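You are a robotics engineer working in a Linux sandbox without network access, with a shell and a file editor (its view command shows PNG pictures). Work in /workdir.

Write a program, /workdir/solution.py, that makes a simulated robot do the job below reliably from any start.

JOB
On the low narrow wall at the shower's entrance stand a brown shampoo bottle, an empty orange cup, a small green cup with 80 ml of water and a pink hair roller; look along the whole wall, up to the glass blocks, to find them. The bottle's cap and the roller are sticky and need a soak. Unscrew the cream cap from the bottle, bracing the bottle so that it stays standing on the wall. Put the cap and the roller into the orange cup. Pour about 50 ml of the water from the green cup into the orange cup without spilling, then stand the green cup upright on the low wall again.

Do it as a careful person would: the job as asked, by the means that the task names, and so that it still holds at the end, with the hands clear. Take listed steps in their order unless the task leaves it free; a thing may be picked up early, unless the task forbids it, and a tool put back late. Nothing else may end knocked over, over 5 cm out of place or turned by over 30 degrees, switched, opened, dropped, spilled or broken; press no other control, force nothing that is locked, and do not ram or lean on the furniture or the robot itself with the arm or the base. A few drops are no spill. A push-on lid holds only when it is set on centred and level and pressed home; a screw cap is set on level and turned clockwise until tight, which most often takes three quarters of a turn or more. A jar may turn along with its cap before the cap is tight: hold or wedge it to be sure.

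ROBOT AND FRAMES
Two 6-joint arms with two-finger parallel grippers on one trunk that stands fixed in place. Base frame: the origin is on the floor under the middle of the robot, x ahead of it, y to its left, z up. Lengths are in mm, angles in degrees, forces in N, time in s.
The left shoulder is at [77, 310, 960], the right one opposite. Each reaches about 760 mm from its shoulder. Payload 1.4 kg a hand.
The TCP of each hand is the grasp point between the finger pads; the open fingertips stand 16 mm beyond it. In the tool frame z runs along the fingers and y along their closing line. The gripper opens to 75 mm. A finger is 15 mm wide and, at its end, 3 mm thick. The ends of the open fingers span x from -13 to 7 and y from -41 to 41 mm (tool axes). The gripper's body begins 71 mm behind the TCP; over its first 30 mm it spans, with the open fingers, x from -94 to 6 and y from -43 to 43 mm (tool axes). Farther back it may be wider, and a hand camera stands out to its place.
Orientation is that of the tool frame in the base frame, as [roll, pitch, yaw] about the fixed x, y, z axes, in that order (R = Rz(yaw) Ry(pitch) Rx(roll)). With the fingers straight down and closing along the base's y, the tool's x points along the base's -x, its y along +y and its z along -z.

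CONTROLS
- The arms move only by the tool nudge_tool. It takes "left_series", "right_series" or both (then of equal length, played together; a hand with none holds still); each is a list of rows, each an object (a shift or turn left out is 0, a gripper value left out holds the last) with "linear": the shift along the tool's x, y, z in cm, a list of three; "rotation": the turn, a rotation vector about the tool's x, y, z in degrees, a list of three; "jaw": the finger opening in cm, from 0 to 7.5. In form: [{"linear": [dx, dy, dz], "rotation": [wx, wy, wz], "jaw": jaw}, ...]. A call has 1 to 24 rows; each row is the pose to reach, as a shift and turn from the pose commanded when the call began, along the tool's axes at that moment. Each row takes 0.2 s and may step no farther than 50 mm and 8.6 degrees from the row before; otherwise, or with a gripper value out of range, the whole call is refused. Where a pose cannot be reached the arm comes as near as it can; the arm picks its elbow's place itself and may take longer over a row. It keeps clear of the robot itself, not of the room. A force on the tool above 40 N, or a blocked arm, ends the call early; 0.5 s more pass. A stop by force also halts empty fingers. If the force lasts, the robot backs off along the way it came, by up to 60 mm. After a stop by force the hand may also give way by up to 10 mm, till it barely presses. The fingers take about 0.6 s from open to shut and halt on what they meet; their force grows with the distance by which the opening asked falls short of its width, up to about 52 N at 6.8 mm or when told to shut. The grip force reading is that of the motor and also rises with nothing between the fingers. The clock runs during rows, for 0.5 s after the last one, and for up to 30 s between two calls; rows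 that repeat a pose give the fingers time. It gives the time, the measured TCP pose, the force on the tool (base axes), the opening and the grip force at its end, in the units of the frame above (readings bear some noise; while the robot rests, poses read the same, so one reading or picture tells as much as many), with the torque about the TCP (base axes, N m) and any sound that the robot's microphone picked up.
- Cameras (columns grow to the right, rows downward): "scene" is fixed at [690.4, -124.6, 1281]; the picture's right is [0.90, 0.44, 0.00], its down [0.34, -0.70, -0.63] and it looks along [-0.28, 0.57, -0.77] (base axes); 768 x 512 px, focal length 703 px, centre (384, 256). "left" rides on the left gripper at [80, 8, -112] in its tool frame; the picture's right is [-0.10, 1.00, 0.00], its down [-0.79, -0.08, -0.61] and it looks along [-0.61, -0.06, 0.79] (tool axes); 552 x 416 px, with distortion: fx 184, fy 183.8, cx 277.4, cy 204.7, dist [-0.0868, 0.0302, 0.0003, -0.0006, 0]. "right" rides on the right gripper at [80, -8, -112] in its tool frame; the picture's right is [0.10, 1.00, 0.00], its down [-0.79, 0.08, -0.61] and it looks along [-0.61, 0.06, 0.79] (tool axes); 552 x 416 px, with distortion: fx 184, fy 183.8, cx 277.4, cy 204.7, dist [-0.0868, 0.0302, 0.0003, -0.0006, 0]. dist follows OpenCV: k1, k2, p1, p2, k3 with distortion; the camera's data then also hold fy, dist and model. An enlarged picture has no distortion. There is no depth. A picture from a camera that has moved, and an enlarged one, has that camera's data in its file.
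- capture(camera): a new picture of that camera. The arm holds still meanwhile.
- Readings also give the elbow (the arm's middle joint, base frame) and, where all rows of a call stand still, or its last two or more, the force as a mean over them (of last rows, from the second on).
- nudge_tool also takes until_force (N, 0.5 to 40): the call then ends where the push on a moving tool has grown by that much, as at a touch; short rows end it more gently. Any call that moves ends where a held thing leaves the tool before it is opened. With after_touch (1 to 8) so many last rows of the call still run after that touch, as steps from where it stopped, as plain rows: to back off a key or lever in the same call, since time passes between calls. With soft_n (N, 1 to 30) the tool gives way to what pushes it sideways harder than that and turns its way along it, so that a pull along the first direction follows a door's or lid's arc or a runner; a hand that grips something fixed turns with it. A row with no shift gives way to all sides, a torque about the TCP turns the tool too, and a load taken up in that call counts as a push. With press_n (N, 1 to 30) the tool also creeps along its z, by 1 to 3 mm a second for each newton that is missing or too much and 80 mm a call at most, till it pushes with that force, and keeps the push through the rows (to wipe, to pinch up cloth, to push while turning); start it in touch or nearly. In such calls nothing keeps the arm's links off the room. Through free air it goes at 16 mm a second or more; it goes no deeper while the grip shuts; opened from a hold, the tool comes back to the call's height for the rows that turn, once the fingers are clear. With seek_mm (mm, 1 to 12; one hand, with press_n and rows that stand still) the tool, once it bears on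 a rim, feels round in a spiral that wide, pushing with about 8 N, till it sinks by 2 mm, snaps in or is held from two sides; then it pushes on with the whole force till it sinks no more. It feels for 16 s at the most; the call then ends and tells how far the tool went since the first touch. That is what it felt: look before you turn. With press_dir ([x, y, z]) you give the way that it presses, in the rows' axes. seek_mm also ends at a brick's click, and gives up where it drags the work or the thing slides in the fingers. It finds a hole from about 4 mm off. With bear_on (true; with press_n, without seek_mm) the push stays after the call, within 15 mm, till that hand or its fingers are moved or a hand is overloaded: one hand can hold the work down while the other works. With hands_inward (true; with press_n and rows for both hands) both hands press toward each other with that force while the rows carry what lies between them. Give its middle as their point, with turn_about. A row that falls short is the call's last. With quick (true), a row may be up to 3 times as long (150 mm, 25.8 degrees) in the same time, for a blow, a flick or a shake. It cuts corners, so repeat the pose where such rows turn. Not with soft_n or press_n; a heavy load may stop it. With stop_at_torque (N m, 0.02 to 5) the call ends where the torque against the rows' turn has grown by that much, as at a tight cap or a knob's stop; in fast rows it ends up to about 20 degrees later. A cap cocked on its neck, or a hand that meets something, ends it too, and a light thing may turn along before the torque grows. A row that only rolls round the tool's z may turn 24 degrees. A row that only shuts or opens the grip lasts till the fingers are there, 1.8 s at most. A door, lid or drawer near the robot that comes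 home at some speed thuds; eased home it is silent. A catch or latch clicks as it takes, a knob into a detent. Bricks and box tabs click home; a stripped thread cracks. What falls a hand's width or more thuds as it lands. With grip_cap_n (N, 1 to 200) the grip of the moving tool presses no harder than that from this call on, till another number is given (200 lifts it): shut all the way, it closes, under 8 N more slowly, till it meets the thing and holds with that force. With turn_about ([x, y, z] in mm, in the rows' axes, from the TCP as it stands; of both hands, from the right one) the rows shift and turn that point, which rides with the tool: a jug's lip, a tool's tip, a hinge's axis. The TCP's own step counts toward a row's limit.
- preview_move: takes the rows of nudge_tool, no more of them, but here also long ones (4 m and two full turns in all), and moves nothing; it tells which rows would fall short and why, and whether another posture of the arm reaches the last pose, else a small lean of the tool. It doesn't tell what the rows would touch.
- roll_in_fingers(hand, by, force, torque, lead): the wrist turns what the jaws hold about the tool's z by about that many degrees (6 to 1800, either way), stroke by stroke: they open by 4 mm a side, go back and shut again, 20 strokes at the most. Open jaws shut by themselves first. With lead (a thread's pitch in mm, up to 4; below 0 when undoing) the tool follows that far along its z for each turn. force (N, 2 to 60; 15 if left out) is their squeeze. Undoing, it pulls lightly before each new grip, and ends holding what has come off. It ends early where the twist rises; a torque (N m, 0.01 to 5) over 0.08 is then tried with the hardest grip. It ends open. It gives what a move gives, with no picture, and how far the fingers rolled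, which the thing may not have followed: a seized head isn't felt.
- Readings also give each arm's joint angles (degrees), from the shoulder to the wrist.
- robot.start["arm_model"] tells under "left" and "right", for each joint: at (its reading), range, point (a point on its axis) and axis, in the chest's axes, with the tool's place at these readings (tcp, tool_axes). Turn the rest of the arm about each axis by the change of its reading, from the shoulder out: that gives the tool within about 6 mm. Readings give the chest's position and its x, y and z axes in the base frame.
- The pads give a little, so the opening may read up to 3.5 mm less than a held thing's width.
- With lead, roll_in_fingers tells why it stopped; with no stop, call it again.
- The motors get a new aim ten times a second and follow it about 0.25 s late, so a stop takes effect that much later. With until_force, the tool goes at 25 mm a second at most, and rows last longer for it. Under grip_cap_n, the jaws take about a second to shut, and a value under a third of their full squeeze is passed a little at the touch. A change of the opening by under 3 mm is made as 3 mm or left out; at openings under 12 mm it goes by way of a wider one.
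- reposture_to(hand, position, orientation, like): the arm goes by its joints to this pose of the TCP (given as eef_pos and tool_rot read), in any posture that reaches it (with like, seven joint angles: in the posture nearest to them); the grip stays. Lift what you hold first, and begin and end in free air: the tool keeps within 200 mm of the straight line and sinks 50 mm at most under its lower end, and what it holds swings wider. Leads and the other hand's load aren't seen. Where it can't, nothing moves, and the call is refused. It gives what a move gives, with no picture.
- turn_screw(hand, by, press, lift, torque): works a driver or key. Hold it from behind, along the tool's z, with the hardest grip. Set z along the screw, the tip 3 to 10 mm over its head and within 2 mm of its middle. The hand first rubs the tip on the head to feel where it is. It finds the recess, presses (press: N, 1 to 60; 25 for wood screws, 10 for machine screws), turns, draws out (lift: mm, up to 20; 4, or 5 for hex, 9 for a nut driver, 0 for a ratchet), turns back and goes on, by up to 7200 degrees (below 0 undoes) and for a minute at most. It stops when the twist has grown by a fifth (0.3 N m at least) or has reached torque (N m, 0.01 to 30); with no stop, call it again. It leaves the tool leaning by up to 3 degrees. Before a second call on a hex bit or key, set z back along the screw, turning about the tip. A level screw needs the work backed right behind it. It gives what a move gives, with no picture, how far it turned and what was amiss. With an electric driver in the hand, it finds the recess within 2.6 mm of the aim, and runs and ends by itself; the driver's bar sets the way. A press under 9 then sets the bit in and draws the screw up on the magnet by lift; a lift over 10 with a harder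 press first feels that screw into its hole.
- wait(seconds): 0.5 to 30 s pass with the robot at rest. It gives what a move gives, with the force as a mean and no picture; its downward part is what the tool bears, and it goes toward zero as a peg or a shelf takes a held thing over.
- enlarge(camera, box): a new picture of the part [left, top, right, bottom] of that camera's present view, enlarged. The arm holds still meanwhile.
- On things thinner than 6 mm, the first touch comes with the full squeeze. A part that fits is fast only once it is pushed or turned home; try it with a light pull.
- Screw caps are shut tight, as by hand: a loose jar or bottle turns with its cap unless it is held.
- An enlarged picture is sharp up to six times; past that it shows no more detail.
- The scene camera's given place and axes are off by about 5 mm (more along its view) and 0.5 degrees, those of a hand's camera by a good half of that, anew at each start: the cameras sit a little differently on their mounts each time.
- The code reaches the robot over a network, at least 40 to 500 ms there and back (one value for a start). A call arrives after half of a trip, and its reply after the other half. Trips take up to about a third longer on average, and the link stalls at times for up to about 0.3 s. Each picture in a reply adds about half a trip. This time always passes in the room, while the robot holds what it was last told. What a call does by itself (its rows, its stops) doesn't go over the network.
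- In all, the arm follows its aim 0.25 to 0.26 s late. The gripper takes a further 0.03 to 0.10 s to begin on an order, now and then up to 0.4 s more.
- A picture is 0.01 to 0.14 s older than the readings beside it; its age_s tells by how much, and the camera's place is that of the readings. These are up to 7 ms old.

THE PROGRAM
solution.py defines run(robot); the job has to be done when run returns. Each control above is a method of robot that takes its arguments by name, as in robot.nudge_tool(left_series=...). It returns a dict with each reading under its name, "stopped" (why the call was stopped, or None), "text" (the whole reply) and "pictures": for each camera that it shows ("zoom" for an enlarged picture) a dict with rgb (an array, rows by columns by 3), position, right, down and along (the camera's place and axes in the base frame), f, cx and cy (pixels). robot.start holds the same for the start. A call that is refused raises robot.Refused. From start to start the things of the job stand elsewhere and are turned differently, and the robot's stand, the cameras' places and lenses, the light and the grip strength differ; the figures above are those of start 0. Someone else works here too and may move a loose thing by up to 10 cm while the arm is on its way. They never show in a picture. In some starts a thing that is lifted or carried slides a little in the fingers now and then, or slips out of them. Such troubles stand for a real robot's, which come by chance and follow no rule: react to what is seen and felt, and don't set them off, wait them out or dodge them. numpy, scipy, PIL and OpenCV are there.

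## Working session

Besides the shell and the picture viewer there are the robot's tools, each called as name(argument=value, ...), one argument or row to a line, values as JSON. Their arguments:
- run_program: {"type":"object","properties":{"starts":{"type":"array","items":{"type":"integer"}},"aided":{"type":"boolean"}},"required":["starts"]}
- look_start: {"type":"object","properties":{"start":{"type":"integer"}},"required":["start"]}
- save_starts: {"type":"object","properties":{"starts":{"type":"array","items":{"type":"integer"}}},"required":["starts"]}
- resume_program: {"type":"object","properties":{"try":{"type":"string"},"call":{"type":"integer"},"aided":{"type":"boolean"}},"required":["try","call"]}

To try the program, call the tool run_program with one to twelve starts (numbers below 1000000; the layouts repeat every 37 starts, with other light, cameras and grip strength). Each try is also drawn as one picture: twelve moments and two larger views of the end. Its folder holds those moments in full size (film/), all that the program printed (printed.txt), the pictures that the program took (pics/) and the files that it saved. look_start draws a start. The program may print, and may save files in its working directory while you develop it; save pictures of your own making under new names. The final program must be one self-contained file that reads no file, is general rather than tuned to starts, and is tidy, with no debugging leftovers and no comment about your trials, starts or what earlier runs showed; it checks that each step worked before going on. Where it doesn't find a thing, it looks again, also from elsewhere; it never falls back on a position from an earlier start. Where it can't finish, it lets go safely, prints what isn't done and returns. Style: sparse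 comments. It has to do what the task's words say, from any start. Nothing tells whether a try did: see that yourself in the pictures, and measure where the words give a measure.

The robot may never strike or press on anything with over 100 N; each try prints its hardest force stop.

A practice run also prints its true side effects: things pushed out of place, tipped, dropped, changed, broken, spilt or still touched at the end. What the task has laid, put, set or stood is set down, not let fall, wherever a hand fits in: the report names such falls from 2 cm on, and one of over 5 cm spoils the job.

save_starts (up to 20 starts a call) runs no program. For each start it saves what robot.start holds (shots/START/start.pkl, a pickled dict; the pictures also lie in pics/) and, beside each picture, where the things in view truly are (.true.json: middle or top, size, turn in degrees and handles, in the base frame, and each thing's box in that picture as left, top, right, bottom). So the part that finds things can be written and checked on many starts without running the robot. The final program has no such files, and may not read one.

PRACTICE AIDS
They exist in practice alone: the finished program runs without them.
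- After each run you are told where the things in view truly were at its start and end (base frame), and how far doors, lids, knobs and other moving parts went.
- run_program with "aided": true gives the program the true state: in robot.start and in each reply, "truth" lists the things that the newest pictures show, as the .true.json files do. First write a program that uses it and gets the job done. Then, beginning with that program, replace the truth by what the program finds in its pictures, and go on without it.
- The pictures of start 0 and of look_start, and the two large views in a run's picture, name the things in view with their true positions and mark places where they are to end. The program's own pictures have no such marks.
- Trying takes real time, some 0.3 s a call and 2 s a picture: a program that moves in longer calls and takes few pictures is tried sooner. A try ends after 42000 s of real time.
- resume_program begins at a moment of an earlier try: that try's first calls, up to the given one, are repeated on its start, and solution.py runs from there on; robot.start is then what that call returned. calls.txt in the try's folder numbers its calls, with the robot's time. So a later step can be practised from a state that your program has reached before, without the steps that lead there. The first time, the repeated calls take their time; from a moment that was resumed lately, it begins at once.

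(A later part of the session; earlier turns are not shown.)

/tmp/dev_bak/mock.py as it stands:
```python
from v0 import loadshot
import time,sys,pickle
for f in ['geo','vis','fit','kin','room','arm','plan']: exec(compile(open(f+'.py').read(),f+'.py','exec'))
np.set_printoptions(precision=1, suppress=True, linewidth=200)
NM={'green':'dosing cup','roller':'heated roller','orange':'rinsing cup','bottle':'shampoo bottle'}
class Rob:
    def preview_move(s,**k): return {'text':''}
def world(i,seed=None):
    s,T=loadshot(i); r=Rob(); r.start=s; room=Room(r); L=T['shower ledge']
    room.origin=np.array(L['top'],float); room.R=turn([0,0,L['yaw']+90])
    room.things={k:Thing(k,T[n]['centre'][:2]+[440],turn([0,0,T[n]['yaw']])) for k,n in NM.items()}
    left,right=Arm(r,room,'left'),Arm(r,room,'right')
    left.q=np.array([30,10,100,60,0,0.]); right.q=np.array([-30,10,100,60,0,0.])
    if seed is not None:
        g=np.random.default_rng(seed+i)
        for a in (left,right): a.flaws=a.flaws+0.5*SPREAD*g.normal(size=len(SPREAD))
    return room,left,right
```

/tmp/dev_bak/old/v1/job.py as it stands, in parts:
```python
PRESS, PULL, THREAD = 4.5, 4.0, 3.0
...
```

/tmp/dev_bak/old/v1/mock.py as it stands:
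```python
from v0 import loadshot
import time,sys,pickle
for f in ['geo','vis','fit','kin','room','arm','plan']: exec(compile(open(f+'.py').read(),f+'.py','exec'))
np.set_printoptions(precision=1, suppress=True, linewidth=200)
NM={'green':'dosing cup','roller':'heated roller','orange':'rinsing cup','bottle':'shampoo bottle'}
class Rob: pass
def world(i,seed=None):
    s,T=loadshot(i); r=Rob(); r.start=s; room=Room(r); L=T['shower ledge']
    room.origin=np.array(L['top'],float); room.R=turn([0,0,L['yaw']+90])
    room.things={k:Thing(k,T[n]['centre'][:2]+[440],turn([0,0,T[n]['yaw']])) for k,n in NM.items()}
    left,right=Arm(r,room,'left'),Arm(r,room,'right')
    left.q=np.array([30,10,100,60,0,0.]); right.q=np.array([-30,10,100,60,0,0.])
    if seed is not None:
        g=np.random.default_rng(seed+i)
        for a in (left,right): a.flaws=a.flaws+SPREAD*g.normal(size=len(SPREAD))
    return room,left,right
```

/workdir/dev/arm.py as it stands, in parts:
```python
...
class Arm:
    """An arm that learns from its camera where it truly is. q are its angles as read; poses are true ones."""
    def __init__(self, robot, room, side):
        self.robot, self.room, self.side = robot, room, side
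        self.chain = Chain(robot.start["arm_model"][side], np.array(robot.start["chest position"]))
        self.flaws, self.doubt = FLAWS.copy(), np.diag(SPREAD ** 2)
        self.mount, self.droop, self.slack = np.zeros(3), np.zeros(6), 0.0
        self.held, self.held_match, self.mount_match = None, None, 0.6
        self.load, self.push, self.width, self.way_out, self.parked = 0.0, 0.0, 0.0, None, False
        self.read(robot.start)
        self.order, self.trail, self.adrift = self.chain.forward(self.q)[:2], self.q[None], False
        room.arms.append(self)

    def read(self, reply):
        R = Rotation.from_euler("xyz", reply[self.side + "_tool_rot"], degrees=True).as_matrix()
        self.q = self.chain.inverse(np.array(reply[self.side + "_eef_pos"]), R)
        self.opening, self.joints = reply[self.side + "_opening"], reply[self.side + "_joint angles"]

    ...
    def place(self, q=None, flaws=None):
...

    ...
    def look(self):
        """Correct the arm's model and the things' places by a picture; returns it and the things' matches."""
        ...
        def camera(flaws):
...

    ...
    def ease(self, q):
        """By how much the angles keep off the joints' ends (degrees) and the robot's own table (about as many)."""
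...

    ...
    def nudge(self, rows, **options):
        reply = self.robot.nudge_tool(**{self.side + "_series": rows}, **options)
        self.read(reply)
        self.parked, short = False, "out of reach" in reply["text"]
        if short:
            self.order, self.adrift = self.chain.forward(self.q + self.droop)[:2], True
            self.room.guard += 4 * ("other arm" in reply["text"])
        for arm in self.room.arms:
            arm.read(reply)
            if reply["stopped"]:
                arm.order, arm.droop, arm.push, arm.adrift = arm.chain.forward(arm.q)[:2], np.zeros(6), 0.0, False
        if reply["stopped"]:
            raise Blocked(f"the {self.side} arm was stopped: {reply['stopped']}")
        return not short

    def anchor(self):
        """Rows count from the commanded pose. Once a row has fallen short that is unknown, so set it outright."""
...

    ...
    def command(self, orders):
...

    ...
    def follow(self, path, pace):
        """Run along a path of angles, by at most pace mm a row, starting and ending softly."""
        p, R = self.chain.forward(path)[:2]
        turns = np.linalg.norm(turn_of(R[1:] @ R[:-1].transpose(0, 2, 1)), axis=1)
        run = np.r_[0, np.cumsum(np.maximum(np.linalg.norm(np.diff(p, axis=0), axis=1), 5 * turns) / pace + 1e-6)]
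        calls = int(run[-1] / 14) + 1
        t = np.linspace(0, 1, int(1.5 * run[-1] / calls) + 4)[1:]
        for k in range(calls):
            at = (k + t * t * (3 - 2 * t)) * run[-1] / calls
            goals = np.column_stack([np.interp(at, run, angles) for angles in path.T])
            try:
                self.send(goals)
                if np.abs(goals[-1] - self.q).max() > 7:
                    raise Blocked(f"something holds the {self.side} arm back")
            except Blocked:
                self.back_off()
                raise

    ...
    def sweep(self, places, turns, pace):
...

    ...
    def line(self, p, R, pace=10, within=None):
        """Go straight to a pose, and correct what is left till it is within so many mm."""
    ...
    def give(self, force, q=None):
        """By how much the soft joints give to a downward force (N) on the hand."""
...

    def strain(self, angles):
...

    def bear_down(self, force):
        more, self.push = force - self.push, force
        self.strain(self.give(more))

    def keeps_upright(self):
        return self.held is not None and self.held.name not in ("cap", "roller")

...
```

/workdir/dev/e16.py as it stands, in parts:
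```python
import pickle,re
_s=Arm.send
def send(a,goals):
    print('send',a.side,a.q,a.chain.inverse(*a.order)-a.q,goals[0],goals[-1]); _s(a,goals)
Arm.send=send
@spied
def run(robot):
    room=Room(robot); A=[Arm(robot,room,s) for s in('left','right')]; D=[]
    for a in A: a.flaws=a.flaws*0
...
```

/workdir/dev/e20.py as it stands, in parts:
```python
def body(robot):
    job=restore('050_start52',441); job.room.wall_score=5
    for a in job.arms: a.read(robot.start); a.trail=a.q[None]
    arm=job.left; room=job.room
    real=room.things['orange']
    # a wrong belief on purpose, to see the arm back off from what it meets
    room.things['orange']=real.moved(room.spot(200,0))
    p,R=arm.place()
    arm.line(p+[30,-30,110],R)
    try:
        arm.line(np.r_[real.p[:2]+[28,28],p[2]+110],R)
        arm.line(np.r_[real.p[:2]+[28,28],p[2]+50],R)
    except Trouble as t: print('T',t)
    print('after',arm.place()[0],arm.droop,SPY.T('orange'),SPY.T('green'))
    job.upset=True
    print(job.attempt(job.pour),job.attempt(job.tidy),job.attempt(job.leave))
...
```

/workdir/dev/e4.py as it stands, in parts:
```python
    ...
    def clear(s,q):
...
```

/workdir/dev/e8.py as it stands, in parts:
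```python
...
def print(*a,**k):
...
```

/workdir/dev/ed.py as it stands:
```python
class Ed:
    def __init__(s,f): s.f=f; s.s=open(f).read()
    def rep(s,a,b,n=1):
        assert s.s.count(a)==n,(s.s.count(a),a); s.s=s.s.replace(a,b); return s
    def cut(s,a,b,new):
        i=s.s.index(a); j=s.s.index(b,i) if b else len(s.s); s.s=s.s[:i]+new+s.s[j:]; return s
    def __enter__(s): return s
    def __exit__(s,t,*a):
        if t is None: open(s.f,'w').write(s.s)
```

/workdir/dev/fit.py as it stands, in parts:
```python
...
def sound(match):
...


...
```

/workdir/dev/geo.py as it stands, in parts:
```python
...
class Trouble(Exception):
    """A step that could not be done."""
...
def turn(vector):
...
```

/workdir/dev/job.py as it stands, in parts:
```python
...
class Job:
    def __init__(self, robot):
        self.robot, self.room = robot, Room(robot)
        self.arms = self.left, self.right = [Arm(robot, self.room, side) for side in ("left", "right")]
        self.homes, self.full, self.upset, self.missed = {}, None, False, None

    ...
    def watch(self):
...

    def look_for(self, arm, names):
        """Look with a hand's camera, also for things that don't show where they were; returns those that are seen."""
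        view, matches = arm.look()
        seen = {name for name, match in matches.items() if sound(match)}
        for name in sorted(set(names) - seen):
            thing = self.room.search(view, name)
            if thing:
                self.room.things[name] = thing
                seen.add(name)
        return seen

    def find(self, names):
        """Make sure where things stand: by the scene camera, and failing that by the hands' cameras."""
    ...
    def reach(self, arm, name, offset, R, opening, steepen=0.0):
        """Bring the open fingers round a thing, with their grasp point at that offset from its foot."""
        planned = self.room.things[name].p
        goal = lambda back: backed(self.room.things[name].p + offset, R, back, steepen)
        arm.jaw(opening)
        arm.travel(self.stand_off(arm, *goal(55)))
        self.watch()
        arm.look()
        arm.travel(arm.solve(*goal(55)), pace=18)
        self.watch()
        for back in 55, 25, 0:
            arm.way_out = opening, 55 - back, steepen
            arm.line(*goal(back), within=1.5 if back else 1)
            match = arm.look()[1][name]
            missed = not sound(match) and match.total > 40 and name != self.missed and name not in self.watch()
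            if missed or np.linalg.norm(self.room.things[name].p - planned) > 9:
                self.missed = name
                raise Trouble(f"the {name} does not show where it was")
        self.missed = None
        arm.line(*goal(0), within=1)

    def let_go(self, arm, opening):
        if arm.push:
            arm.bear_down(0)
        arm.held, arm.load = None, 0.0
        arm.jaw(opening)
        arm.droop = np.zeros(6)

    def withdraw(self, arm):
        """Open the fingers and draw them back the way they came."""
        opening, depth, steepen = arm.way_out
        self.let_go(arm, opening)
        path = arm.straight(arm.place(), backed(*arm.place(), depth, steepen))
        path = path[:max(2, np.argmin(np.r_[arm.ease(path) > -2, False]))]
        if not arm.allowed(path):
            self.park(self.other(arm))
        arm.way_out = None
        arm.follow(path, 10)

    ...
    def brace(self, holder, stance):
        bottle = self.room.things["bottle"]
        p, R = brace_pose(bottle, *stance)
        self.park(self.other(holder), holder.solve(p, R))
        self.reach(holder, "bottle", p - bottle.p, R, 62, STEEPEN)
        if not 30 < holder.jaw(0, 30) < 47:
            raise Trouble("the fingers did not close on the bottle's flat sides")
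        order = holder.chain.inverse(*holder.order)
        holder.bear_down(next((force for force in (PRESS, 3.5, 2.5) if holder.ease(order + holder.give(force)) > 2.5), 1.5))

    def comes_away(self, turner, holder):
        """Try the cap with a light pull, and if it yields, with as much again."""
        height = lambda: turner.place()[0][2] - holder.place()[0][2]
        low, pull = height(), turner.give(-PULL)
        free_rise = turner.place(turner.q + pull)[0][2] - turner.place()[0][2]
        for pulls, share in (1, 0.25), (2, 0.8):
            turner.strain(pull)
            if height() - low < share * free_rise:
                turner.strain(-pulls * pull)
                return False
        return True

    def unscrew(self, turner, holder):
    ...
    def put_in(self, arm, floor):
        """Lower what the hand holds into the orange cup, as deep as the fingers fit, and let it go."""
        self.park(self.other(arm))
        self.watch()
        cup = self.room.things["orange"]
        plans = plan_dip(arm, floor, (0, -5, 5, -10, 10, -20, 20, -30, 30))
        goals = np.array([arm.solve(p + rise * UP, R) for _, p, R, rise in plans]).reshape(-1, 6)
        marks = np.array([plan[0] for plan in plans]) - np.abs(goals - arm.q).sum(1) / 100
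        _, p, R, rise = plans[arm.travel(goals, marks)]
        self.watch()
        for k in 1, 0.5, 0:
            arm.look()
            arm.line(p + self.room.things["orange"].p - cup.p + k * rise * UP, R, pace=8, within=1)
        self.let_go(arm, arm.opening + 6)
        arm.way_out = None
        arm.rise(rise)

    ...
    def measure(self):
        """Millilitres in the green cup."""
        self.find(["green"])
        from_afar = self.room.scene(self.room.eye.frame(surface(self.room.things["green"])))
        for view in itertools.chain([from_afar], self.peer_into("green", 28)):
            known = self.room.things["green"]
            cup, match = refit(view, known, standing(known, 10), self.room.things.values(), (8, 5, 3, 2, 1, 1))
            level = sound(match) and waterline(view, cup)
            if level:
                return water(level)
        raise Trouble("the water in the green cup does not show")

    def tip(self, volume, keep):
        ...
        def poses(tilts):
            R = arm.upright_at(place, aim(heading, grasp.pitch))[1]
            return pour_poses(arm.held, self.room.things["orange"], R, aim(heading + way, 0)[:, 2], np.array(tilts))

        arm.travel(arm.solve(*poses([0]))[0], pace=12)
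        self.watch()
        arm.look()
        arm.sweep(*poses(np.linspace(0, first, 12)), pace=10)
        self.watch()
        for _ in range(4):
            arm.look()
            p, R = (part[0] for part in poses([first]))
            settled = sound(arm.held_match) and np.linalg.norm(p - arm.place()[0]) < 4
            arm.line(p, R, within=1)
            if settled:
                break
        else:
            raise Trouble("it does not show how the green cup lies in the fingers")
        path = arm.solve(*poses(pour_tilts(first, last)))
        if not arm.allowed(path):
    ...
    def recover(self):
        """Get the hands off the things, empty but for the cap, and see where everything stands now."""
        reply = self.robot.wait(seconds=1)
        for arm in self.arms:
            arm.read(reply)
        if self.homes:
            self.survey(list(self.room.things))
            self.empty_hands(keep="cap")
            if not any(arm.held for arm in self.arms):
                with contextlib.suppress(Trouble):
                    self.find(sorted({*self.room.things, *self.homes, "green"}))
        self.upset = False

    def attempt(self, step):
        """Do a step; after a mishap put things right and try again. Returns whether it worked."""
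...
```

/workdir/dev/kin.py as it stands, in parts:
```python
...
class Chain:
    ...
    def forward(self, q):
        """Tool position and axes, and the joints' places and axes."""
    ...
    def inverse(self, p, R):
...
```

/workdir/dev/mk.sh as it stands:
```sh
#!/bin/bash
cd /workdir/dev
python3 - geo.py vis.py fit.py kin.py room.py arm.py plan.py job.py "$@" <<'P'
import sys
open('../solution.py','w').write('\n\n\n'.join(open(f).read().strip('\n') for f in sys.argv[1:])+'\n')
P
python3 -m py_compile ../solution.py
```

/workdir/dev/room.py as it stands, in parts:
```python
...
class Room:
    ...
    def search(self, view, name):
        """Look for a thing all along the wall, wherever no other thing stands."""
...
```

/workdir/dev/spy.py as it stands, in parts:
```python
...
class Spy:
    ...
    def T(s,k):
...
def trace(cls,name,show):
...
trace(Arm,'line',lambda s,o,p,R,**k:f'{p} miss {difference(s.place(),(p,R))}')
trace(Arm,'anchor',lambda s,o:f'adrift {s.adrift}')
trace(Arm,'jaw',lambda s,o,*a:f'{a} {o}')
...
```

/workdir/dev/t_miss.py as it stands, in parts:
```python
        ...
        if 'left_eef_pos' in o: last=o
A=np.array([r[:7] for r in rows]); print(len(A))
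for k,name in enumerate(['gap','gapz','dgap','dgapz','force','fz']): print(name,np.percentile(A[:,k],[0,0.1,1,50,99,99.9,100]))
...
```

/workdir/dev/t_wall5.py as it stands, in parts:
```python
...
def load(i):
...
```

View /tmp/p.png

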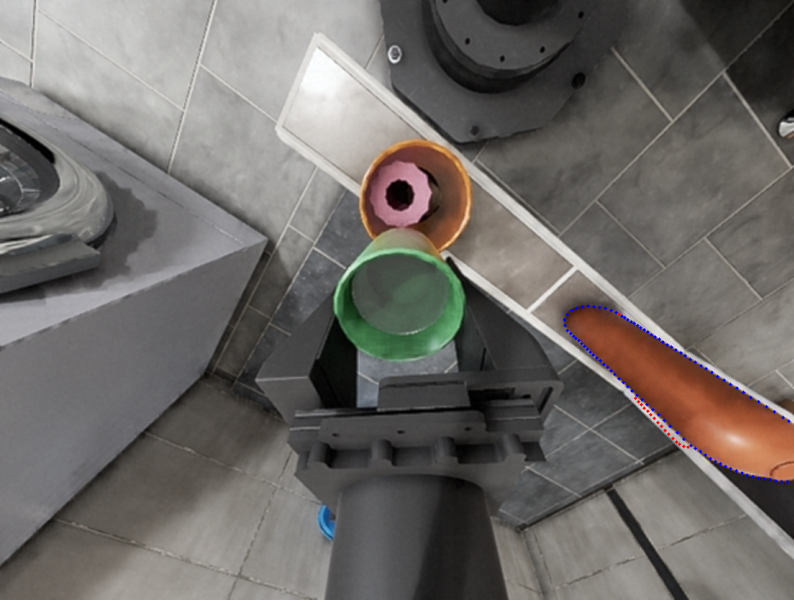

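```bash
cd /workdir/dev; cat > /tmp/t.py <<'E'
import glob,re,numpy as np
L=[];Q=[]
for d in sorted(glob.glob('/workdir/runs/050_*')+glob.glob('/workdir/runs/044_*')+glob.glob('/workdir/runs/041_*')):
    if d.endswith(('50_start52','44_start46','44_start52')): continue
    for l in open(d+'/trace.txt'):
        m=re.search(r'^\[(\d+).* line .* miss \[(.*)\]',l)
        if m: v=np.array(m[2].split(),float); L.append((np.linalg.norm(v[:3]),v[2],d[-11:],m[1]))
print(len(L),sorted(L)[-10:])
E
python3 /tmp/t.py; sed -i 's/A=np.array(\[r\[:7\] for r in rows\])/rows=[r for r in rows if r[6]!=8]; A=np.array([r[:7] for r in rows])/; s/\[:8\]\])/[:14]])/' t_miss.py; python3 t_miss.py
```

```text
2357 [(np.float64(6.265780079128216), np.float64(1.3), '044_start50', '124'), (np.float64(6.558200972827838), np.float64(3.4), '041_start20', '65'), (np.float64(6.732755750805163), np.float64(-3.8), '044_start45', '372'), (np.float64(6.870953354520754), np.float64(2.0), '050_start61', '69'), (np.float64(7.012132343303283), np.float64(5.6), '041_start35', '407'), (np.float64(7.357988855658861), np.float64(-5.3), '/041_start0', '58'), (np.float64(7.92148975887743), np.float64(6.5), '041_start33', '567'), (np.float64(9.646242791885346), np.float64(7.6), '041_start33', '237'), (np.float64(10.336827366266691), np.float64(-5.9), '050_start70', '506'), (np.float64(11.384199576606166), np.float64(8.0), '050_start70', '226')]
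8830
gap [ 0.2  0.5  1.1  5.1 19.8 36.1 45.9]
gapz [-33.  -29.6 -14.2  -1.7   6.   14.9  36.9]
dgap [ 0.   0.2  0.5  3.7 15.8 19.4 24.1]
dgapz [-19.1 -15.  -10.9  -0.   10.8  15.2  17.5]
force [ 0.2  0.3  0.6  3.2 10.1 13.7 18. ]
fz [-12.8  -8.6  -6.5  -0.2   6.    8.8  13. ]
0 [(46, (7, '041_start33', 237)), (45, (7, '050_start70', 226)), (41, (2, '050_start70', 206)), (40, (2, '041_start33', 236)), (40, (2, '050_start70', 407)), (39, (3, '/041_start0', 747)), (38, (2, '041_start33', 400)), (37, (2, '050_start70', 406)), (36, (2, '050_start70', 405)), (36, (2, '/041_start0', 742)), (36, (2, '/041_start0', 748)), (35, (2, '/041_start0', 208)), (35, (2, '041_start33', 399)), (35, (17, '041_start33', 220))]
1 [(37, (7, '041_start33', 237)), (36, (7, '050_start70', 226)), (31, (2, '041_start33', 236)), (28, (2, '050_start70', 225)), (27, (2, '041_start33', 235)), (25, (2, '050_start70', 224)), (22, (2, '041_start33', 234)), (19, (2, '050_start70', 223)), (17, (2, '041_start33', 233)), (14, (2, '050_start70', 222)), (12, (6, '041_start33', 232)), (10, (2, '/041_start0', 197)), (10, (6, '050_start70', 221)), (10, (2, '050_start73', 272))]
2 [(24, (6, '041_start33', 166)), (23, (11, '041_start33', 240)), (23, (2, '/041_start0', 244)), (21, (11, '050_start70', 229)), (21, (2, '/041_start0', 749)), (21, (3, '041_start33', 398)), (20, (3, '050_start70', 409)), (20, (3, '041_start33', 163)), (20, (2, '041_start17', 288)), (19, (7, '041_start33', 203)), (19, (6, '/041_start0', 196)), (19, (3, '041_start33', 402)), (19, (4, '/041_start0', 70)), (19, (4, '041_start33', 582))]
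3 [(17, (3, '050_start70', 409)), (17, (2, '/041_start0', 749)), (17, (6, '/041_start0', 196)), (17, (3, '041_start33', 402)), (16, (2, '041_start17', 288)), (16, (10, '/041_start0', 249)), (16, (7, '041_start33', 203)), (16, (6, '041_start17', 100)), (15, (6, '/041_start0', 723)), (15, (4, '041_start33', 224)), (15, (4, '/041_start0', 186)), (15, (3, '041_start33', 163)), (14, (12, '041_start34', 296)), (14, (5, '041_start20', 314))]
```

```bash
cd /workdir/dev; awk -F'[[ ]' '$2>=196 && $2<=236' ../runs/050_start70/trace.txt | cut -c1-200; awk -F'[[ ]' '$2>=398 && $2<=415' ../runs/050_start70/trace.txt | cut -c1-200; python3 - <<'E'
import pickle
start,log=pickle.load(open('/workdir/runs/050_start70/log.pkl','rb'))
for i in list(range(218,231))+list(range(402,411)):
    n,kw,o=log[i]; T={t['name']:t for t in o.get('truth',[]) or []}
    print(i+1,n,o.get('right_eef_pos'),o.get('right_contact_force'),o.get('right_joint angles'),T.get('shampoo bottle',{}).get('centre'))
E
```

```text
[198 305s cpu0.0] r line [543.4  78.5 572. ] miss [-1.7 -0.9 -1.6 -0.1  0.3  0.1]
[199 305s] r look b0.69/69 r0.00/0 o0.00/0 g0.00/0 vague 1.6 jump [ 0.   0.5 -0.   0.1  0.   0.1] things 1.7 0.0 0.0 0.0
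[201 308s cpu0.0] r line [542.8  77.  572. ] miss [ 0.1 -0.3  0.5  0.   0.1 -0.1]
[202 310s cpu0.0] r jaw (0, 25) 39.1
[207 316s cpu0.0] r line [542.   75.5 577.9] miss [-1.2  0.4 -0.5 -0.  -0.   0. ]
[208 316s] r look held 0.57/71 [112.5   0.3  69.4] [-49.7  -0.8 -28.5] r0.00/0 o0.00/0 g0.00/0 vague 2.0 jump [ 0.5  0.1  0.4  0.1 -0.1 -0.2] things 0.0 0.0 0.0
CK 208 after pick
[208 316s cpu1.8]  pick bottle r41h132/44/30 bottle[547, 75, 526] y-134 t1
[212 329s] r look held 0.58/72 [110.9   0.6  69.1] [-49.2  -0.7 -29.4] r0.00/0 o0.00/0 g0.73/33 vague 1.5 jump [ 0.8  0.9  1.  -0.  -0.  -0.1] things 0.0 0.0 3.1
[214 332s cpu0.0] r line [460.2 -15.3 576.7] miss [ 0.6  0.8  0.6  0.2 -0.2  0.1]
[215 332s] r look held 0.59/76 [107.4   0.8  67.7] [-48.9  -0.9 -29.8] r0.00/0 o0.17/1 g0.63/31 vague 1.4 jump [ 0.2  0.2  1.1  0.  -0.1 -0.1] things 0.0 0.0 0.8
[220 339s cpu0.0] r line [460.7 -15.3 573. ] miss [ 1.4  2.4  1.7  0.6 -0.7 -0.4]
[225 345s cpu0.0] r line [460.7 -15.3 569. ] miss [ 3.8  2.3  4.2  0.3 -1.   0.1]
[226 347s cpu0.0] r line [460.7 -15.3 565. ] miss [ 7.6  2.8  8.   0.1 -1.7 -0.7]
[227 348s cpu0.0] r jaw (60,) 60.0
[230 352s] r look r0.00/0 o0.98/49 g0.41/41 b0.67/81 vague 1.1 jump [ 2.  -1.  -1.9 -0.2  0.2 -0. ] things 0.0 3.5 2.9 1.5
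CK 231 after set_down
[231 352s cpu1.1]  set_down roller[320, -189, 470] y88 t0 orange[378, -131, 488] y129 t0 green[439, -70, 470] y-170 t0 bottle[462, -5, 521] y176 t0
[235 367s cpu0.1] r travel q [-17.   3.  92.  82.  -1.  55.] err [0.14, -0.54, -0.62, 0.86, 0.1, -0.01]
[236 368s cpu0.0] l jaw (62,) 61.9
[399 635s cpu0.0] r line [461.3 -11.  577.7] miss [-0.1  0.9  0.4  0.1 -0.   0.2]
[400 635s] r look held 0.79/77 [100.5   0.6  86.7] [-44.2  -0.5 -36.5] r0.00/0 o0.00/0 g0.63/38 vague 1.3 jump [ 0.1  0.1 -0.4  0.1 -0.1 -0.1] things 0.0 0.0 0.2
CK 400 after pick
[400 635s cpu1.7]  pick bottle r41h132/-5/40 bottle[461, -5, 527] y176 t1
[403 646s] r look held 0.84/83 [98.3  0.5 87.1] [-43.9  -0.6 -36.8] r0.00/0 o0.00/0 g0.00/0 vague 1.8 jump [ 0.2  0.   0.2  0.  -0.1  0. ] things 0.0 0.0 0.0
[407 651s cpu0.0] r line [537.1  54.4 577.3] miss [ 0.7 -0.7 -0.  -0.2 -0.1 -0.2]
[408 651s] r look held 0.82/83 [97.6  0.4 86.7] [-43.6  -0.6 -37.2] r0.00/0 o0.00/0 g0.00/0 vague 2.1 jump [-0.2  0.1 -0.1 -0.   0.   0.1] things 0.0 0.0 0.0
[411 655s cpu0.0] r line [537.9  55.4 576.5] miss [ 0.5  0.3  1.  -0.2  0.1 -0.1]
[413 658s cpu0.0] r line [537.9  55.4 572.5] miss [ 0.7  0.1  0.1 -0.1  0.  -0.1]
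[414 659s cpu0.0] r line [537.9  55.4 568.5] miss [ 0.1  0.8  1.6  0.2 -0.1 -0. ]
[415 661s cpu0.0] r jaw (60,) 60.0
219 nudge_tool [463.0, 7.5, 589.1] [0.0, 1.8, -2.2] [49.6, 82.6, 0.0, 87.4, -30.9, 140.5, 47.8] [465.0, -6.0, 521.0]
220 nudge_tool [462.7, 7.3, 588.6] [-0.1, 1.8, 0.2] [49.6, 82.6, 0.0, 87.2, -30.4, 140.7, 48.6] [465.0, -6.0, 521.0]
221 nudge_tool [463.2, 7.5, 588.3] [-2.0, -0.7, 3.2] [49.6, 82.7, 0.0, 86.9, -30.0, 140.5, 48.3] [465.0, -6.0, 521.0]
222 nudge_tool [462.9, 7.6, 587.9] [-4.3, -1.4, 7.9] [49.6, 82.8, 0.0, 86.9, -30.0, 140.6, 48.2] [465.0, -6.0, 521.0]
223 nudge_tool [463.1, 7.8, 587.6] [-3.6, -1.2, 8.7] [49.6, 82.8, 0.0, 86.7, -29.9, 140.5, 48.2] [465.0, -6.0, 521.0]
224 nudge_tool [464.9, 7.0, 587.5] [-3.1, 0.3, 9.1] [49.4, 83.1, 0.0, 87.0, -31.7, 140.6, 47.2] [467.0, -6.0, 522.0]
225 nudge_tool [464.7, 7.5, 587.3] [-3.7, -1.7, 9.2] [49.5, 83.2, 0.0, 87.0, -31.8, 140.5, 47.2] [467.0, -6.0, 522.0]
226 nudge_tool [468.1, 8.4, 587.1] [-2.7, -0.4, 11.2] [49.5, 84.0, 0.0, 85.2, -30.8, 141.7, 47.6] [470.0, -6.0, 523.0]
227 nudge_tool [451.6, -0.9, 560.8] [-1.6, -0.2, 3.0] [49.5, 86.2, 0.0, 85.3, -28.7, 138.8, 48.9] [464.0, -8.0, 522.0]
228 preview_move None None None [464.0, -8.0, 522.0]
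229 nudge_tool [404.6, 8.2, 585.1] [2.4, 2.0, -4.8] [55.1, 78.5, 0.0, 95.2, -24.5, 141.1, 56.7] [462.0, -5.0, 521.0]
230 enlarge None None None [462.0, -5.0, 521.0]
231 enlarge None None None [462.0, -5.0, 521.0]
403 enlarge None None None [540.0, 53.0, 527.0]
404 nudge_tool [537.1, 70.2, 592.5] [3.9, 2.2, -5.7] [36.6, 87.8, 0.0, 69.2, -31.4, 84.6, -3.7] [538.0, 48.0, 523.0]
405 nudge_tool [536.8, 71.3, 592.8] [-0.4, -0.7, -2.8] [36.7, 87.8, 0.0, 69.2, -31.5, 85.0, -3.0] [538.0, 49.0, 523.0]
406 nudge_tool [536.1, 74.2, 595.1] [3.7, 2.8, -6.6] [37.0, 87.6, 0.0, 69.2, -31.5, 84.8, -3.1] [537.0, 52.0, 525.0]
407 nudge_tool [538.3, 72.9, 596.2] [-1.2, -0.2, -5.2] [36.8, 87.5, 0.0, 69.2, -31.3, 85.1, -3.1] [539.0, 52.0, 526.0]
408 enlarge None None None [539.0, 52.0, 526.0]
409 nudge_tool [538.9, 76.2, 597.5] [-3.2, -4.2, 1.4] [37.0, 87.6, 0.0, 68.3, -30.5, 85.0, -3.1] [541.0, 54.0, 529.0]
410 nudge_tool [539.7, 74.3, 596.7] [-3.9, -2.9, 0.4] [36.9, 87.6, 0.0, 68.0, -29.6, 85.4, -2.8] [541.0, 53.0, 528.0]
411 nudge_tool [539.4, 74.7, 596.4] [1.9, 1.8, -3.5] [36.9, 87.6, 0.0, 67.9, -29.6, 85.2, -3.0] [540.0, 53.0, 528.0]
```

```bash
cd /workdir/dev; cat > t_rel.py <<'E'
import glob,pickle,sys
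from mock import *
rows=[];pre=[]
for d in sorted(sum((glob.glob(f'/workdir/runs/{r}_*') for r in sys.argv[1:]),[])):
    if d.endswith(('50_start52','44_start46','44_start52')): continue
    start,log=pickle.load(open(d+'/log.pkl','rb'))
    pose=lambda o,s:(np.array(o[s+'_eef_pos']),Rotation.from_euler('xyz',o[s+'_tool_rot'],degrees=True).as_matrix())
    order={s:pose(start,s) for s in('left','right')}; last=start; F={}
    for i,(n,kw,o) in enumerate(log):
        if n=='reposture_to': order[kw['hand']]=(np.array(kw['position']),Rotation.from_euler('xyz',kw['orientation'],degrees=True).as_matrix())
        if n=='nudge_tool':
            s=[k for k in kw if 'series' in k][0][:-7]; r=kw[s+'_series'][-1]; p0,R0=order[s]
            order[s]=(p0+R0@np.array(r.get('linear',[0,0,0]))*10,R0@turn(r.get('rotation',[0,0,0])))
            if 'jaw' in r:
                g0=pose(last,s)[0]-p0; mv=pose(o,s)[0]-pose(last,s)[0]
                if r['jaw']==0: F[s]=kw['grip_cap_n']; pre.append((F[s],*g0))
                elif F.get(s): rows.append((F.pop(s),np.linalg.norm(mv),mv[2],g0[2],d[-11:],i+1))
        if 'left_eef_pos' in o: last=o
pre=np.array(pre); A=np.array([r[:4] for r in rows])
for f in np.unique(A[:,0]):
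    a=A[A[:,0]==f]; print(f,len(a),'move',np.percentile(a[:,1],[50,90,100]),'dz',np.percentile(a[:,2],[0,10,50,90,100]),'gapz',np.percentile(a[:,3],[0,10,50,90,100]),'| pre gapz',np.percentile(pre[pre[:,0]==f,3],[0,10,50,90,100]))
print([(r[0],round(r[1]),round(r[2]),*r[4:]) for r in sorted(rows,key=lambda r:-r[1])[:16]])
E
python3 t_rel.py 041 044 050
```

```text
12.0 39 move [1.  1.9 2.6] dz [-2.5 -1.2 -0.2  0.3  0.5] gapz [1.6 2.6 4.1 5.5 6.8] | pre gapz [-6.  -4.7 -1.3  3.4  4.5]
15.0 25 move [0.7 2.4 2.9] dz [-0.9 -0.4  0.   0.3  0.4] gapz [-9.8 -5.9  2.4  3.9  5.1] | pre gapz [-8.6 -6.8 -1.9  3.6  4.3]
20.0 57 move [ 0.7  2.1 11.2] dz [-7.8 -0.9  0.   0.3  0.6] gapz [-6.2 -3.2  2.8  4.6  6.7] | pre gapz [-6.9 -5.4 -0.9  3.5  7.7]
25.0 31 move [ 1.7  8.8 32.4] dz [-26.3  -0.2   0.4   2.3   7.4] gapz [-10.9 -10.1  -1.7   1.2  36.9] | pre gapz [-11.8  -4.7  -1.2   2.5   6.4]
30.0 29 move [ 0.7  3.3 27.6] dz [-1.1 -0.   0.3  2.3 24. ] gapz [-45.1 -13.5 -11.   -8.5  -8. ] | pre gapz [-14.1 -10.3  -5.9   5.6   6.2]
32.0 25 move [0.7 1.5 2.2] dz [-1.  -0.4  0.3  0.6  1.7] gapz [-2.4  2.1  3.8  5.6  6.7] | pre gapz [-6.3 -4.5 -1.5  2.9  5. ]
40.0 133 move [1.1 2.8 6.4] dz [-5.3 -0.7  0.   0.2  3.8] gapz [-5.7 -3.3  2.3  3.9  7.5] | pre gapz [-8.6 -4.6 -2.4  2.7  7.2]
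45.0 28 move [1.5 4.8 6.8] dz [-1.6 -1.2  0.2  2.8  4. ] gapz [-6.5 -3.4  0.   3.   7.4] | pre gapz [-7.2 -4.5 -0.6  2.5  5.8]
[(25, 32, -26, '050_start70', 227), (25, 31, -26, '041_start33', 238), (30, 28, 24, '/041_start0', 334), (20, 11, -8, '041_start33', 583), (25, 11, 7, '050_start70', 415), (25, 9, 6, '041_start33', 408), (25, 8, 6, '041_start20', 317), (45, 7, 4, '041_start34', 109), (40, 6, -5, '050_start70', 291), (45, 6, 3, '/041_start0', 223), (40, 5, 0, '044_start58', 292), (45, 5, 1, '041_start17', 126), (40, 5, 4, '050_start70', 314), (40, 5, -1, '050_start61', 278), (45, 5, 4, '050_start73', 239), (40, 5, 0, '/041_start1', 150)]
```

```bash
cd /workdir/dev; cat > /tmp/t.py <<'E'
import glob,re
for d in sorted(glob.glob('/workdir/runs/050_*')+glob.glob('/workdir/runs/044_*')+glob.glob('/workdir/runs/041_*')):
    L=open(d+'/trace.txt').read().split('\n'); out=''
    f=lambda l:(re.search(r' o(\d\.\d\d/\d+)',l) or [0,'-'])[1] if ' look' in l else ('U' if 'orange' in l.split('moved')[0] else 's') if 'survey' in l else None
    for i,l in enumerate(L):
        if 'after put_in' in l:
            out+=' IN '+' '.join(x for x in map(f,L[i-10:i]) if x)
    m=[i for i,l in enumerate(L) if 'measure' in l]
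    if len(m)>1:
        j=max(i for i in range(m[-1]) if 'pick green' in L[i]); out+=' POUR '+L[j].split()[5]+' '+' '.join([x for x in map(f,L[j:j+12]) if x][:5])
    print(d[-10:],out)
E
python3 /tmp/t.py
```

```text
041_start0  IN s 0.93/40 0.93/40 0.96/48 IN s 0.96/44 0.96/46 0.96/49 POUR l58/290/30 s 0.67/29 s 0.85/23 0.74/17
041_start1  IN s 0.95/39 1.00/43 0.93/51 IN s 0.98/58 0.93/56 0.99/69 POUR l58/340/100 s 0.99/106 s 0.79/78 1.00/108
41_start14  IN s 0.93/37 0.95/37 0.88/46 IN s 1.00/62 1.00/61 0.91/62 POUR l58/30/100 U 0.97/107 s 0.81/79 0.81/83
41_start17  IN s 1.00/50 1.00/52 1.00/63 IN s 1.00/59 1.00/61 1.00/70 POUR l58/300/30 U 0.75/30 s 1.00/29 0.77/27
41_start20  IN s 0.82/46 0.83/45 0.86/49 IN s 1.00/60 1.00/60 1.00/68 POUR r58/0/90 s 1.00/79 s 0.89/74 0.91/72
41_start33  IN s 0.93/37 0.88/46 0.88/51 IN s 1.00/31 1.00/30 1.00/34 POUR r58/80/90 s 1.00/83 s 0.97/84 1.00/85
41_start34  IN s 0.98/50 0.98/51 0.90/55 IN s 0.98/50 0.92/48 0.95/52 POUR l58/50/110 s 1.00/110 s 0.99/92 0.99/101
41_start35  IN s 1.00/50 0.98/52 0.95/58 IN s 0.98/58 0.98/59 0.96/64 POUR l58/30/100 s 1.00/110 s 0.82/80 0.79/81
44_start41  IN s 0.93/38 0.81/34 0.85/46 IN s 0.93/55 0.93/57 0.97/61 POUR l58/40/100 s 1.00/110 s 0.84/82 0.83/86
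44_start42  IN s 0.95/37 0.93/38 0.94/49 IN s 1.00/58 1.00/58 1.00/66 POUR l58/250/40 s 0.65/13 s 0.00/0 0.25/1
44_start45  IN s 0.97/38 0.98/40 0.83/45 IN s 0.93/55 1.00/60 0.90/61 POUR l58/30/100 s 1.00/108 s 0.73/72 0.71/75
44_start46 
44_start47  IN s 0.95/38 0.88/36 0.84/42 IN s 0.98/53 1.00/57 0.97/64 POUR l58/50/110 s 0.98/99 s 0.95/75 0.96/96
44_start49  IN s 0.90/36 0.93/37 0.94/47 IN s 0.98/53 0.98/54 0.98/56 POUR l58/50/110 s 1.00/110 s 0.97/87 1.00/110
44_start50  IN s 1.00/31 0.97/32 1.00/45 IN s 0.96/52 0.92/48 0.92/54 POUR l58/250/50 s 1.00/21 s 0.88/7 0.00/0
44_start52  IN s 1.00/34 0.97/37 1.00/44 IN s 1.00/58 1.00/59 1.00/65 POUR l58/250/50 s s 0.93/26 0.89/85
44_start56  IN s 1.00/43 0.95/39 0.94/49 IN s 0.98/58 0.97/58 0.98/65 POUR l58/250/50 s 0.00/0 s 0.00/0 0.00/0
44_start58  IN s 0.92/35 1.00/41 0.87/45 IN s 0.96/54 1.00/55 1.00/60 POUR l58/50/100 s 1.00/110 s 0.81/83 1.00/110
44_start59  IN s 1.00/36 1.00/32 0.96/44 IN s 0.98/54 1.00/53 1.00/57 POUR l58/50/120 s 0.94/89 s 0.97/72 0.98/87
44_start76  IN s 0.88/30 0.97/33 0.95/42 IN s 0.96/51 0.96/52 0.98/55 POUR l58/40/100 s 1.00/110 s 0.79/77 0.79/82
50_start46  IN s 1.00/35 0.94/30 0.98/44 IN s 0.95/54 0.95/52 0.95/55 POUR l57h32/50/120 s 0.94/95 s 0.99/92 0.94/93
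50_start52  IN s 1.00/35 0.97/35 0.96/43 IN s 0.98/53 0.98/56 1.00/58 POUR l57h32/40/100 U 1.00/110 s s 0.00/0
50_start60  IN s 1.00/42 0.98/41 0.96/50 IN s 0.98/60 0.94/58 0.99/67 POUR l57h32/210/120 s 0.98/93 s 1.00/95 1.00/96
50_start61  IN s 1.00/34 1.00/33 1.00/48 IN s 0.97/56 0.88/50 0.98/59 POUR l57h32/50/110 s 1.00/110 s 1.00/102 1.00/110
50_start62  IN s 1.00/32 1.00/35 0.98/42 IN s 0.97/59 0.95/59 0.98/65 POUR l57h32/50/110 s 0.98/108 s 0.95/95 0.99/109
50_start64  IN s 1.00/39 0.92/36 0.90/46 IN s 1.00/60 1.00/60 1.00/64 POUR l57h32/50/110 s 1.00/110 s 0.98/102 1.00/110
50_start65  IN s 0.86/43 0.88/44 0.89/54 IN s 1.00/60 1.00/61 0.93/62 POUR l57h32/30/90 s 1.00/81 s 0.79/68 0.80/66
50_start67  IN s 1.00/35 1.00/35 1.00/44 IN s 0.95/59 1.00/61 0.97/60 POUR l57h32/40/100 s 1.00/110 s 0.94/94 1.00/102
50_start68  IN s 0.93/39 0.97/39 0.82/42 IN s 0.80/49 0.82/50 0.82/56 POUR l57h32/250/50 s 0.80/4 s 0.00/0 0.45/5
50_start69  IN s 0.93/40 0.93/39 0.89/47 IN s 0.98/61 0.97/61 0.92/60 POUR l57h32/40/100 s 1.00/100 s 0.75/76 1.00/89
50_start70  IN s 0.87/45 0.93/50 0.84/49 IN s 1.00/63 0.98/63 1.00/70 POUR r57h32/90/90 s 1.00/76 s 0.95/75 0.97/69
50_start73  IN s 1.00/33 0.94/31 0.93/43 IN s 0.95/60 0.95/61 0.96/66 POUR l57h32/30/100 s 1.00/88 s 0.72/71 0.78/71
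```

```bash
cd /workdir/dev; cat > /tmp/e.py <<'E'
from ed import Ed
with Ed('arm.py') as e:
    e.rep("self.mount, self.droop, self.slack = np.zeros(3), np.zeros(6), 0.0","self.mount, self.droop, self.empty_droop, self.slack = np.zeros(3), np.zeros(6), np.zeros(6), 0.0")
    e.rep("self.load, self.push, self.width, self.way_out, self.parked = 0.0, 0.0, 0.0, None, False","self.load, self.width, self.way_out, self.parked = 0.0, 0.0, None, False")
    e.rep("arm.order, arm.droop, arm.push, arm.adrift = arm.chain.forward(arm.q)[:2], np.zeros(6), 0.0, False","arm.order, arm.droop, arm.adrift = arm.chain.forward(arm.q)[:2], np.zeros(6), False")
    e.rep("if np.abs(goals[-1] - self.q).max() > 7:","if np.abs(goals[-1] - self.q).max() > 7 or np.linalg.norm(self.place(goals[-1])[0] - self.place()[0]) > 22:")
    e.cut("    def bear_down","    def keeps_upright",'''    def relax(self):
        """Neither press nor bear, so that the hand stays where it is when the fingers open."""
        if self.adrift:
            self.anchor()
        with contextlib.suppress(Trouble):
            self.command(np.linspace(self.chain.inverse(*self.order), self.q + self.empty_droop, 9)[1:])

''')
with Ed('job.py') as e:
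    e.rep("self.homes, self.full, self.upset, self.missed = {}, None, False, None","self.homes, self.full, self.upset, self.missed = {}, None, False, set()")
    e.cut('''            match = arm.look()[1][name]
            missed =''','''    def let_go''','''            self.look_at(arm, name)
            if np.linalg.norm(self.room.things[name].p - planned) > 9:
                raise Trouble(f"the {name} is not where it was")
        arm.line(*goal(0), within=1)
        arm.empty_droop = arm.droop

''')
    e.rep('''    def look_for(self''','''    def look_at(self, arm, name):
        """Look with a hand's camera. A thing that should show and doesn't has to be found anew first."""
        match = arm.look()[1][name]
        if not sound(match) and match.total > 40 and name not in self.missed and name not in self.watch():
            self.missed.add(name)
            raise Trouble(f"the {name} does not show where it was")

    def look_for(self''')
    e.rep('''        if arm.push:
            arm.bear_down(0)
''','')
    e.rep('''        self.let_go(arm, opening)
        path =''','''        arm.relax()
        self.let_go(arm, opening)
        path =''')
    e.cut("        holder.bear_down(","\n\n    def comes_away",'''        push = next((force for force in (PRESS, 3.5, 2.5) if holder.ease(order + holder.give(force)) > 2.5), 1.5)
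        holder.strain(holder.give(push))''')
    e.rep('''        for k in 1, 0.5, 0:
            arm.look()''','''        for k in 1, 0.5, 0:
            self.look_at(arm, "orange")''')
    e.rep('''        self.watch()
        arm.look()
        arm.sweep(*poses(np.linspace(0, first''','''        self.watch()
        self.look_at(arm, "orange")
        arm.sweep(*poses(np.linspace(0, first''')
    e.rep('''        for _ in range(4):
            arm.look()
            p, R = (part''','''        for _ in range(4):
            self.look_at(arm, "orange")
            p, R = (part''')
    e.rep('''        self.find(["green"])
        from_afar''','''        self.find(["green", "orange"])
        from_afar''')
    e.cut('''            if not any(arm.held for arm in self.arms):''','        self.upset = False\n\n    def attempt','''            self.find(sorted({*self.room.things, *self.homes, "green"}))
''')
    e.rep('''                step()
                return True''','''                step()
                self.missed.clear()
                return True''')
E
PYTHONPATH=. python3 /tmp/e.py; grep -n "push" arm.py job.py; sed -n '/    def tidy/,$p' job.py
```

```text
job.py:245:        push = next((force for force in (PRESS, 3.5, 2.5) if holder.ease(order + holder.give(force)) > 2.5), 1.5)
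job.py:246:        holder.strain(holder.give(push))
    def tidy(self):
        self.empty_hands()
        for name in self.homes:
            self.put_back(name)
        self.find([*self.homes, "green"])
        if any(astray(self.room.things[name], home) for name, home in self.homes.items()):
            raise Trouble("the bottle or the orange cup is out of its place")

    def empty_hands(self, keep=None):
        for arm in self.highest_first():
            if arm.held and not arm.grips():
                if arm.held.out_of(*arm.place()).p[2] < WALL_HEIGHT + 25:
                    self.put_down(arm)
                else:
                    self.let_go(arm, 60)
                    arm.way_out = None
            if arm.way_out and not arm.held:
                self.withdraw(arm)
        for arm in self.arms:
            if arm.held and arm.held.name != keep:
                p, R = arm.place()
                level = arm.upright_at(p, R)[1]
                arm.line(p + 30 * UP * (np.linalg.norm(turn_of(level @ R.T)) > 10), level, pace=20)
                self.look_for(arm, self.room.things)
                self.stand(arm, np.r_[arm.held.out_of(*arm.place()).p[:2], WALL_HEIGHT], level)

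    def recover(self):
        """Get the hands off the things, empty but for the cap, and see where everything stands now."""
        reply = self.robot.wait(seconds=1)
        for arm in self.arms:
            arm.read(reply)
        if self.homes:
            self.survey(list(self.room.things))
            self.empty_hands(keep="cap")
            self.find(sorted({*self.room.things, *self.homes, "green"}))
        self.upset = False

    def attempt(self, step):
        """Do a step; after a mishap put things right and try again. Returns whether it worked."""
        for _ in range(6):
            try:
                if self.upset:
                    self.recover()
                step()
                self.missed.clear()
                return True
            except Exception as trouble:
                self.upset = True
                print(f"{type(trouble).__name__}: {trouble}")
        return False

    def leave(self):
        """Take the hands away, whatever has become of the job."""
        if self.room.R is not None:
            self.empty_hands()
            self.park_both()


def run(robot):
    job = Job(robot)
    steps = {"find the things": job.start, "unscrew the cap and put it into the orange cup": job.soak_cap,
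             "put the roller into the orange cup": job.soak_roller, "pour the water and stand the green cup down": job.pour}
    undone = list(itertools.dropwhile(lambda name: job.attempt(steps[name]), steps))
    if job.homes and not job.attempt(job.tidy):
        undone.append("put the bottle and the orange cup back")
    job.upset = False
    if not job.attempt(job.leave):
        undone.append("take the hands away")
    print("Not done: " + "; ".join(undone) if undone else "Done.")
```

```bash
cd /workdir/dev; cat > /tmp/e.py <<'E'
from ed import Ed
with Ed('job.py') as e:
    e.rep('''    job.upset = False
    if not job.attempt(job.leave)''','''    job.homes.clear()
    if not job.attempt(job.leave)''')
with Ed('arm.py') as e:
    e.rep('''                if np.abs(goals[-1] - self.q).max() > 7 or np.linalg.norm(self.place(goals[-1])[0] - self.place()[0]) > 22:
''','''                miss = np.linalg.norm(self.place(goals[-1])[0] - self.place()[0])
                if miss > 22 or np.abs(goals[-1] - self.q).max() > 7:
''')
with Ed('spy.py') as e:
    e.rep("trace(Arm,'anchor'","""_s=Arm.send
def send(self,goals):
    _s(self,goals); m=self.place()[0]-self.place(goals[-1])[0]
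    if np.linalg.norm(m)>11 and sys._getframe(1).f_code.co_name=='follow': print(f'[{len(SPY.log)}] MISS',m)
Arm.send=send
trace(Arm,'back_off',lambda s,o:s.place()[0])
trace(Arm,'anchor'""")
with Ed('e20.py') as e:
    e.rep("a.trail=a.q[None]","a.trail=a.q[None]; a.empty_droop=np.zeros(6)")
    e.rep("job.room.wall_score=5","job.room.wall_score=5; job.missed=set()")
E
PYTHONPATH=. python3 /tmp/e.py; ./mk.sh spy.py e8.py e20.py
```

```text
(no output)
```

resume_program(
  try="050_start52",
  call=441,
  aided=true,
)

```text
start 52: the program ran to its end; ended at 769 s after 82 calls; force stops 0; side effects: rinse cup was pushed out of place; dosing cup is still touched; picture: runs/052_start52/film.png
truly, at the start (base frame, mm): shampoo bottle middle [347.0, 301.0, 521.0], turned 111.0 degrees; shampoo bottle cap middle [347.0, 301.0, 615.0], turned 110.0 degrees; rinsing cup middle [345.0, 128.0, 488.0], turned -125.0 degrees; heated roller middle [354.0, 32.0, 470.0], turned 69.0 degrees; dosing cup middle [350.0, 220.0, 470.0], turned 0.0 degrees; shower ledge top [350.0, 180.0, 440.0], turned 0.0 degrees
truly, at the end (base frame, mm): shampoo bottle middle [349.0, 302.0, 521.0], turned 112.0 degrees; shampoo bottle cap middle [355.0, 60.0, 456.0], turned -50.0 degrees; rinsing cup middle [360.0, 53.0, 488.0], turned -126.0 degrees; heated roller middle [361.0, 46.0, 497.0], turned 134.0 degrees; dosing cup middle [384.0, 96.0, 586.0], turned 77.0 degrees; shower ledge top [350.0, 180.0, 440.0], turned 0.0 degrees
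4 [4 680s cpu0.0] l back_off [388.   87.8 582.1]
4 T something holds the left arm back
11 [11 693s cpu0.0] l back_off [379.1  89.1 575.7]
11 Blocked: something holds the left arm back
18 [18 705s cpu0.0] l back_off [377.5  88.1 575.3]
18 Blocked: something holds the left arm back
22 NoWay: there is no clear way for the left arm
26 NoWay: there is no clear way for the left arm
30 NoWay: there is no clear way for the left arm
34 NoWay: there is no clear way for the left arm
38 NoWay: there is no clear way for the left arm
42 NoWay: there is no clear way for the left arm
46 NoWay: there is no clear way for the left arm
50 NoWay: there is no clear way for the left arm
54 NoWay: there is no clear way for the left arm
58 NoWay: there is no clear way for the left arm
62 NoWay: there is no clear way for the left arm
66 NoWay: there is no clear way for the left arm
70 NoWay: there is no clear way for the left arm
74 NoWay: there is no clear way for the left arm
78 NoWay: there is no clear way for the left arm
82 NoWay: there is no clear way for the left arm
```

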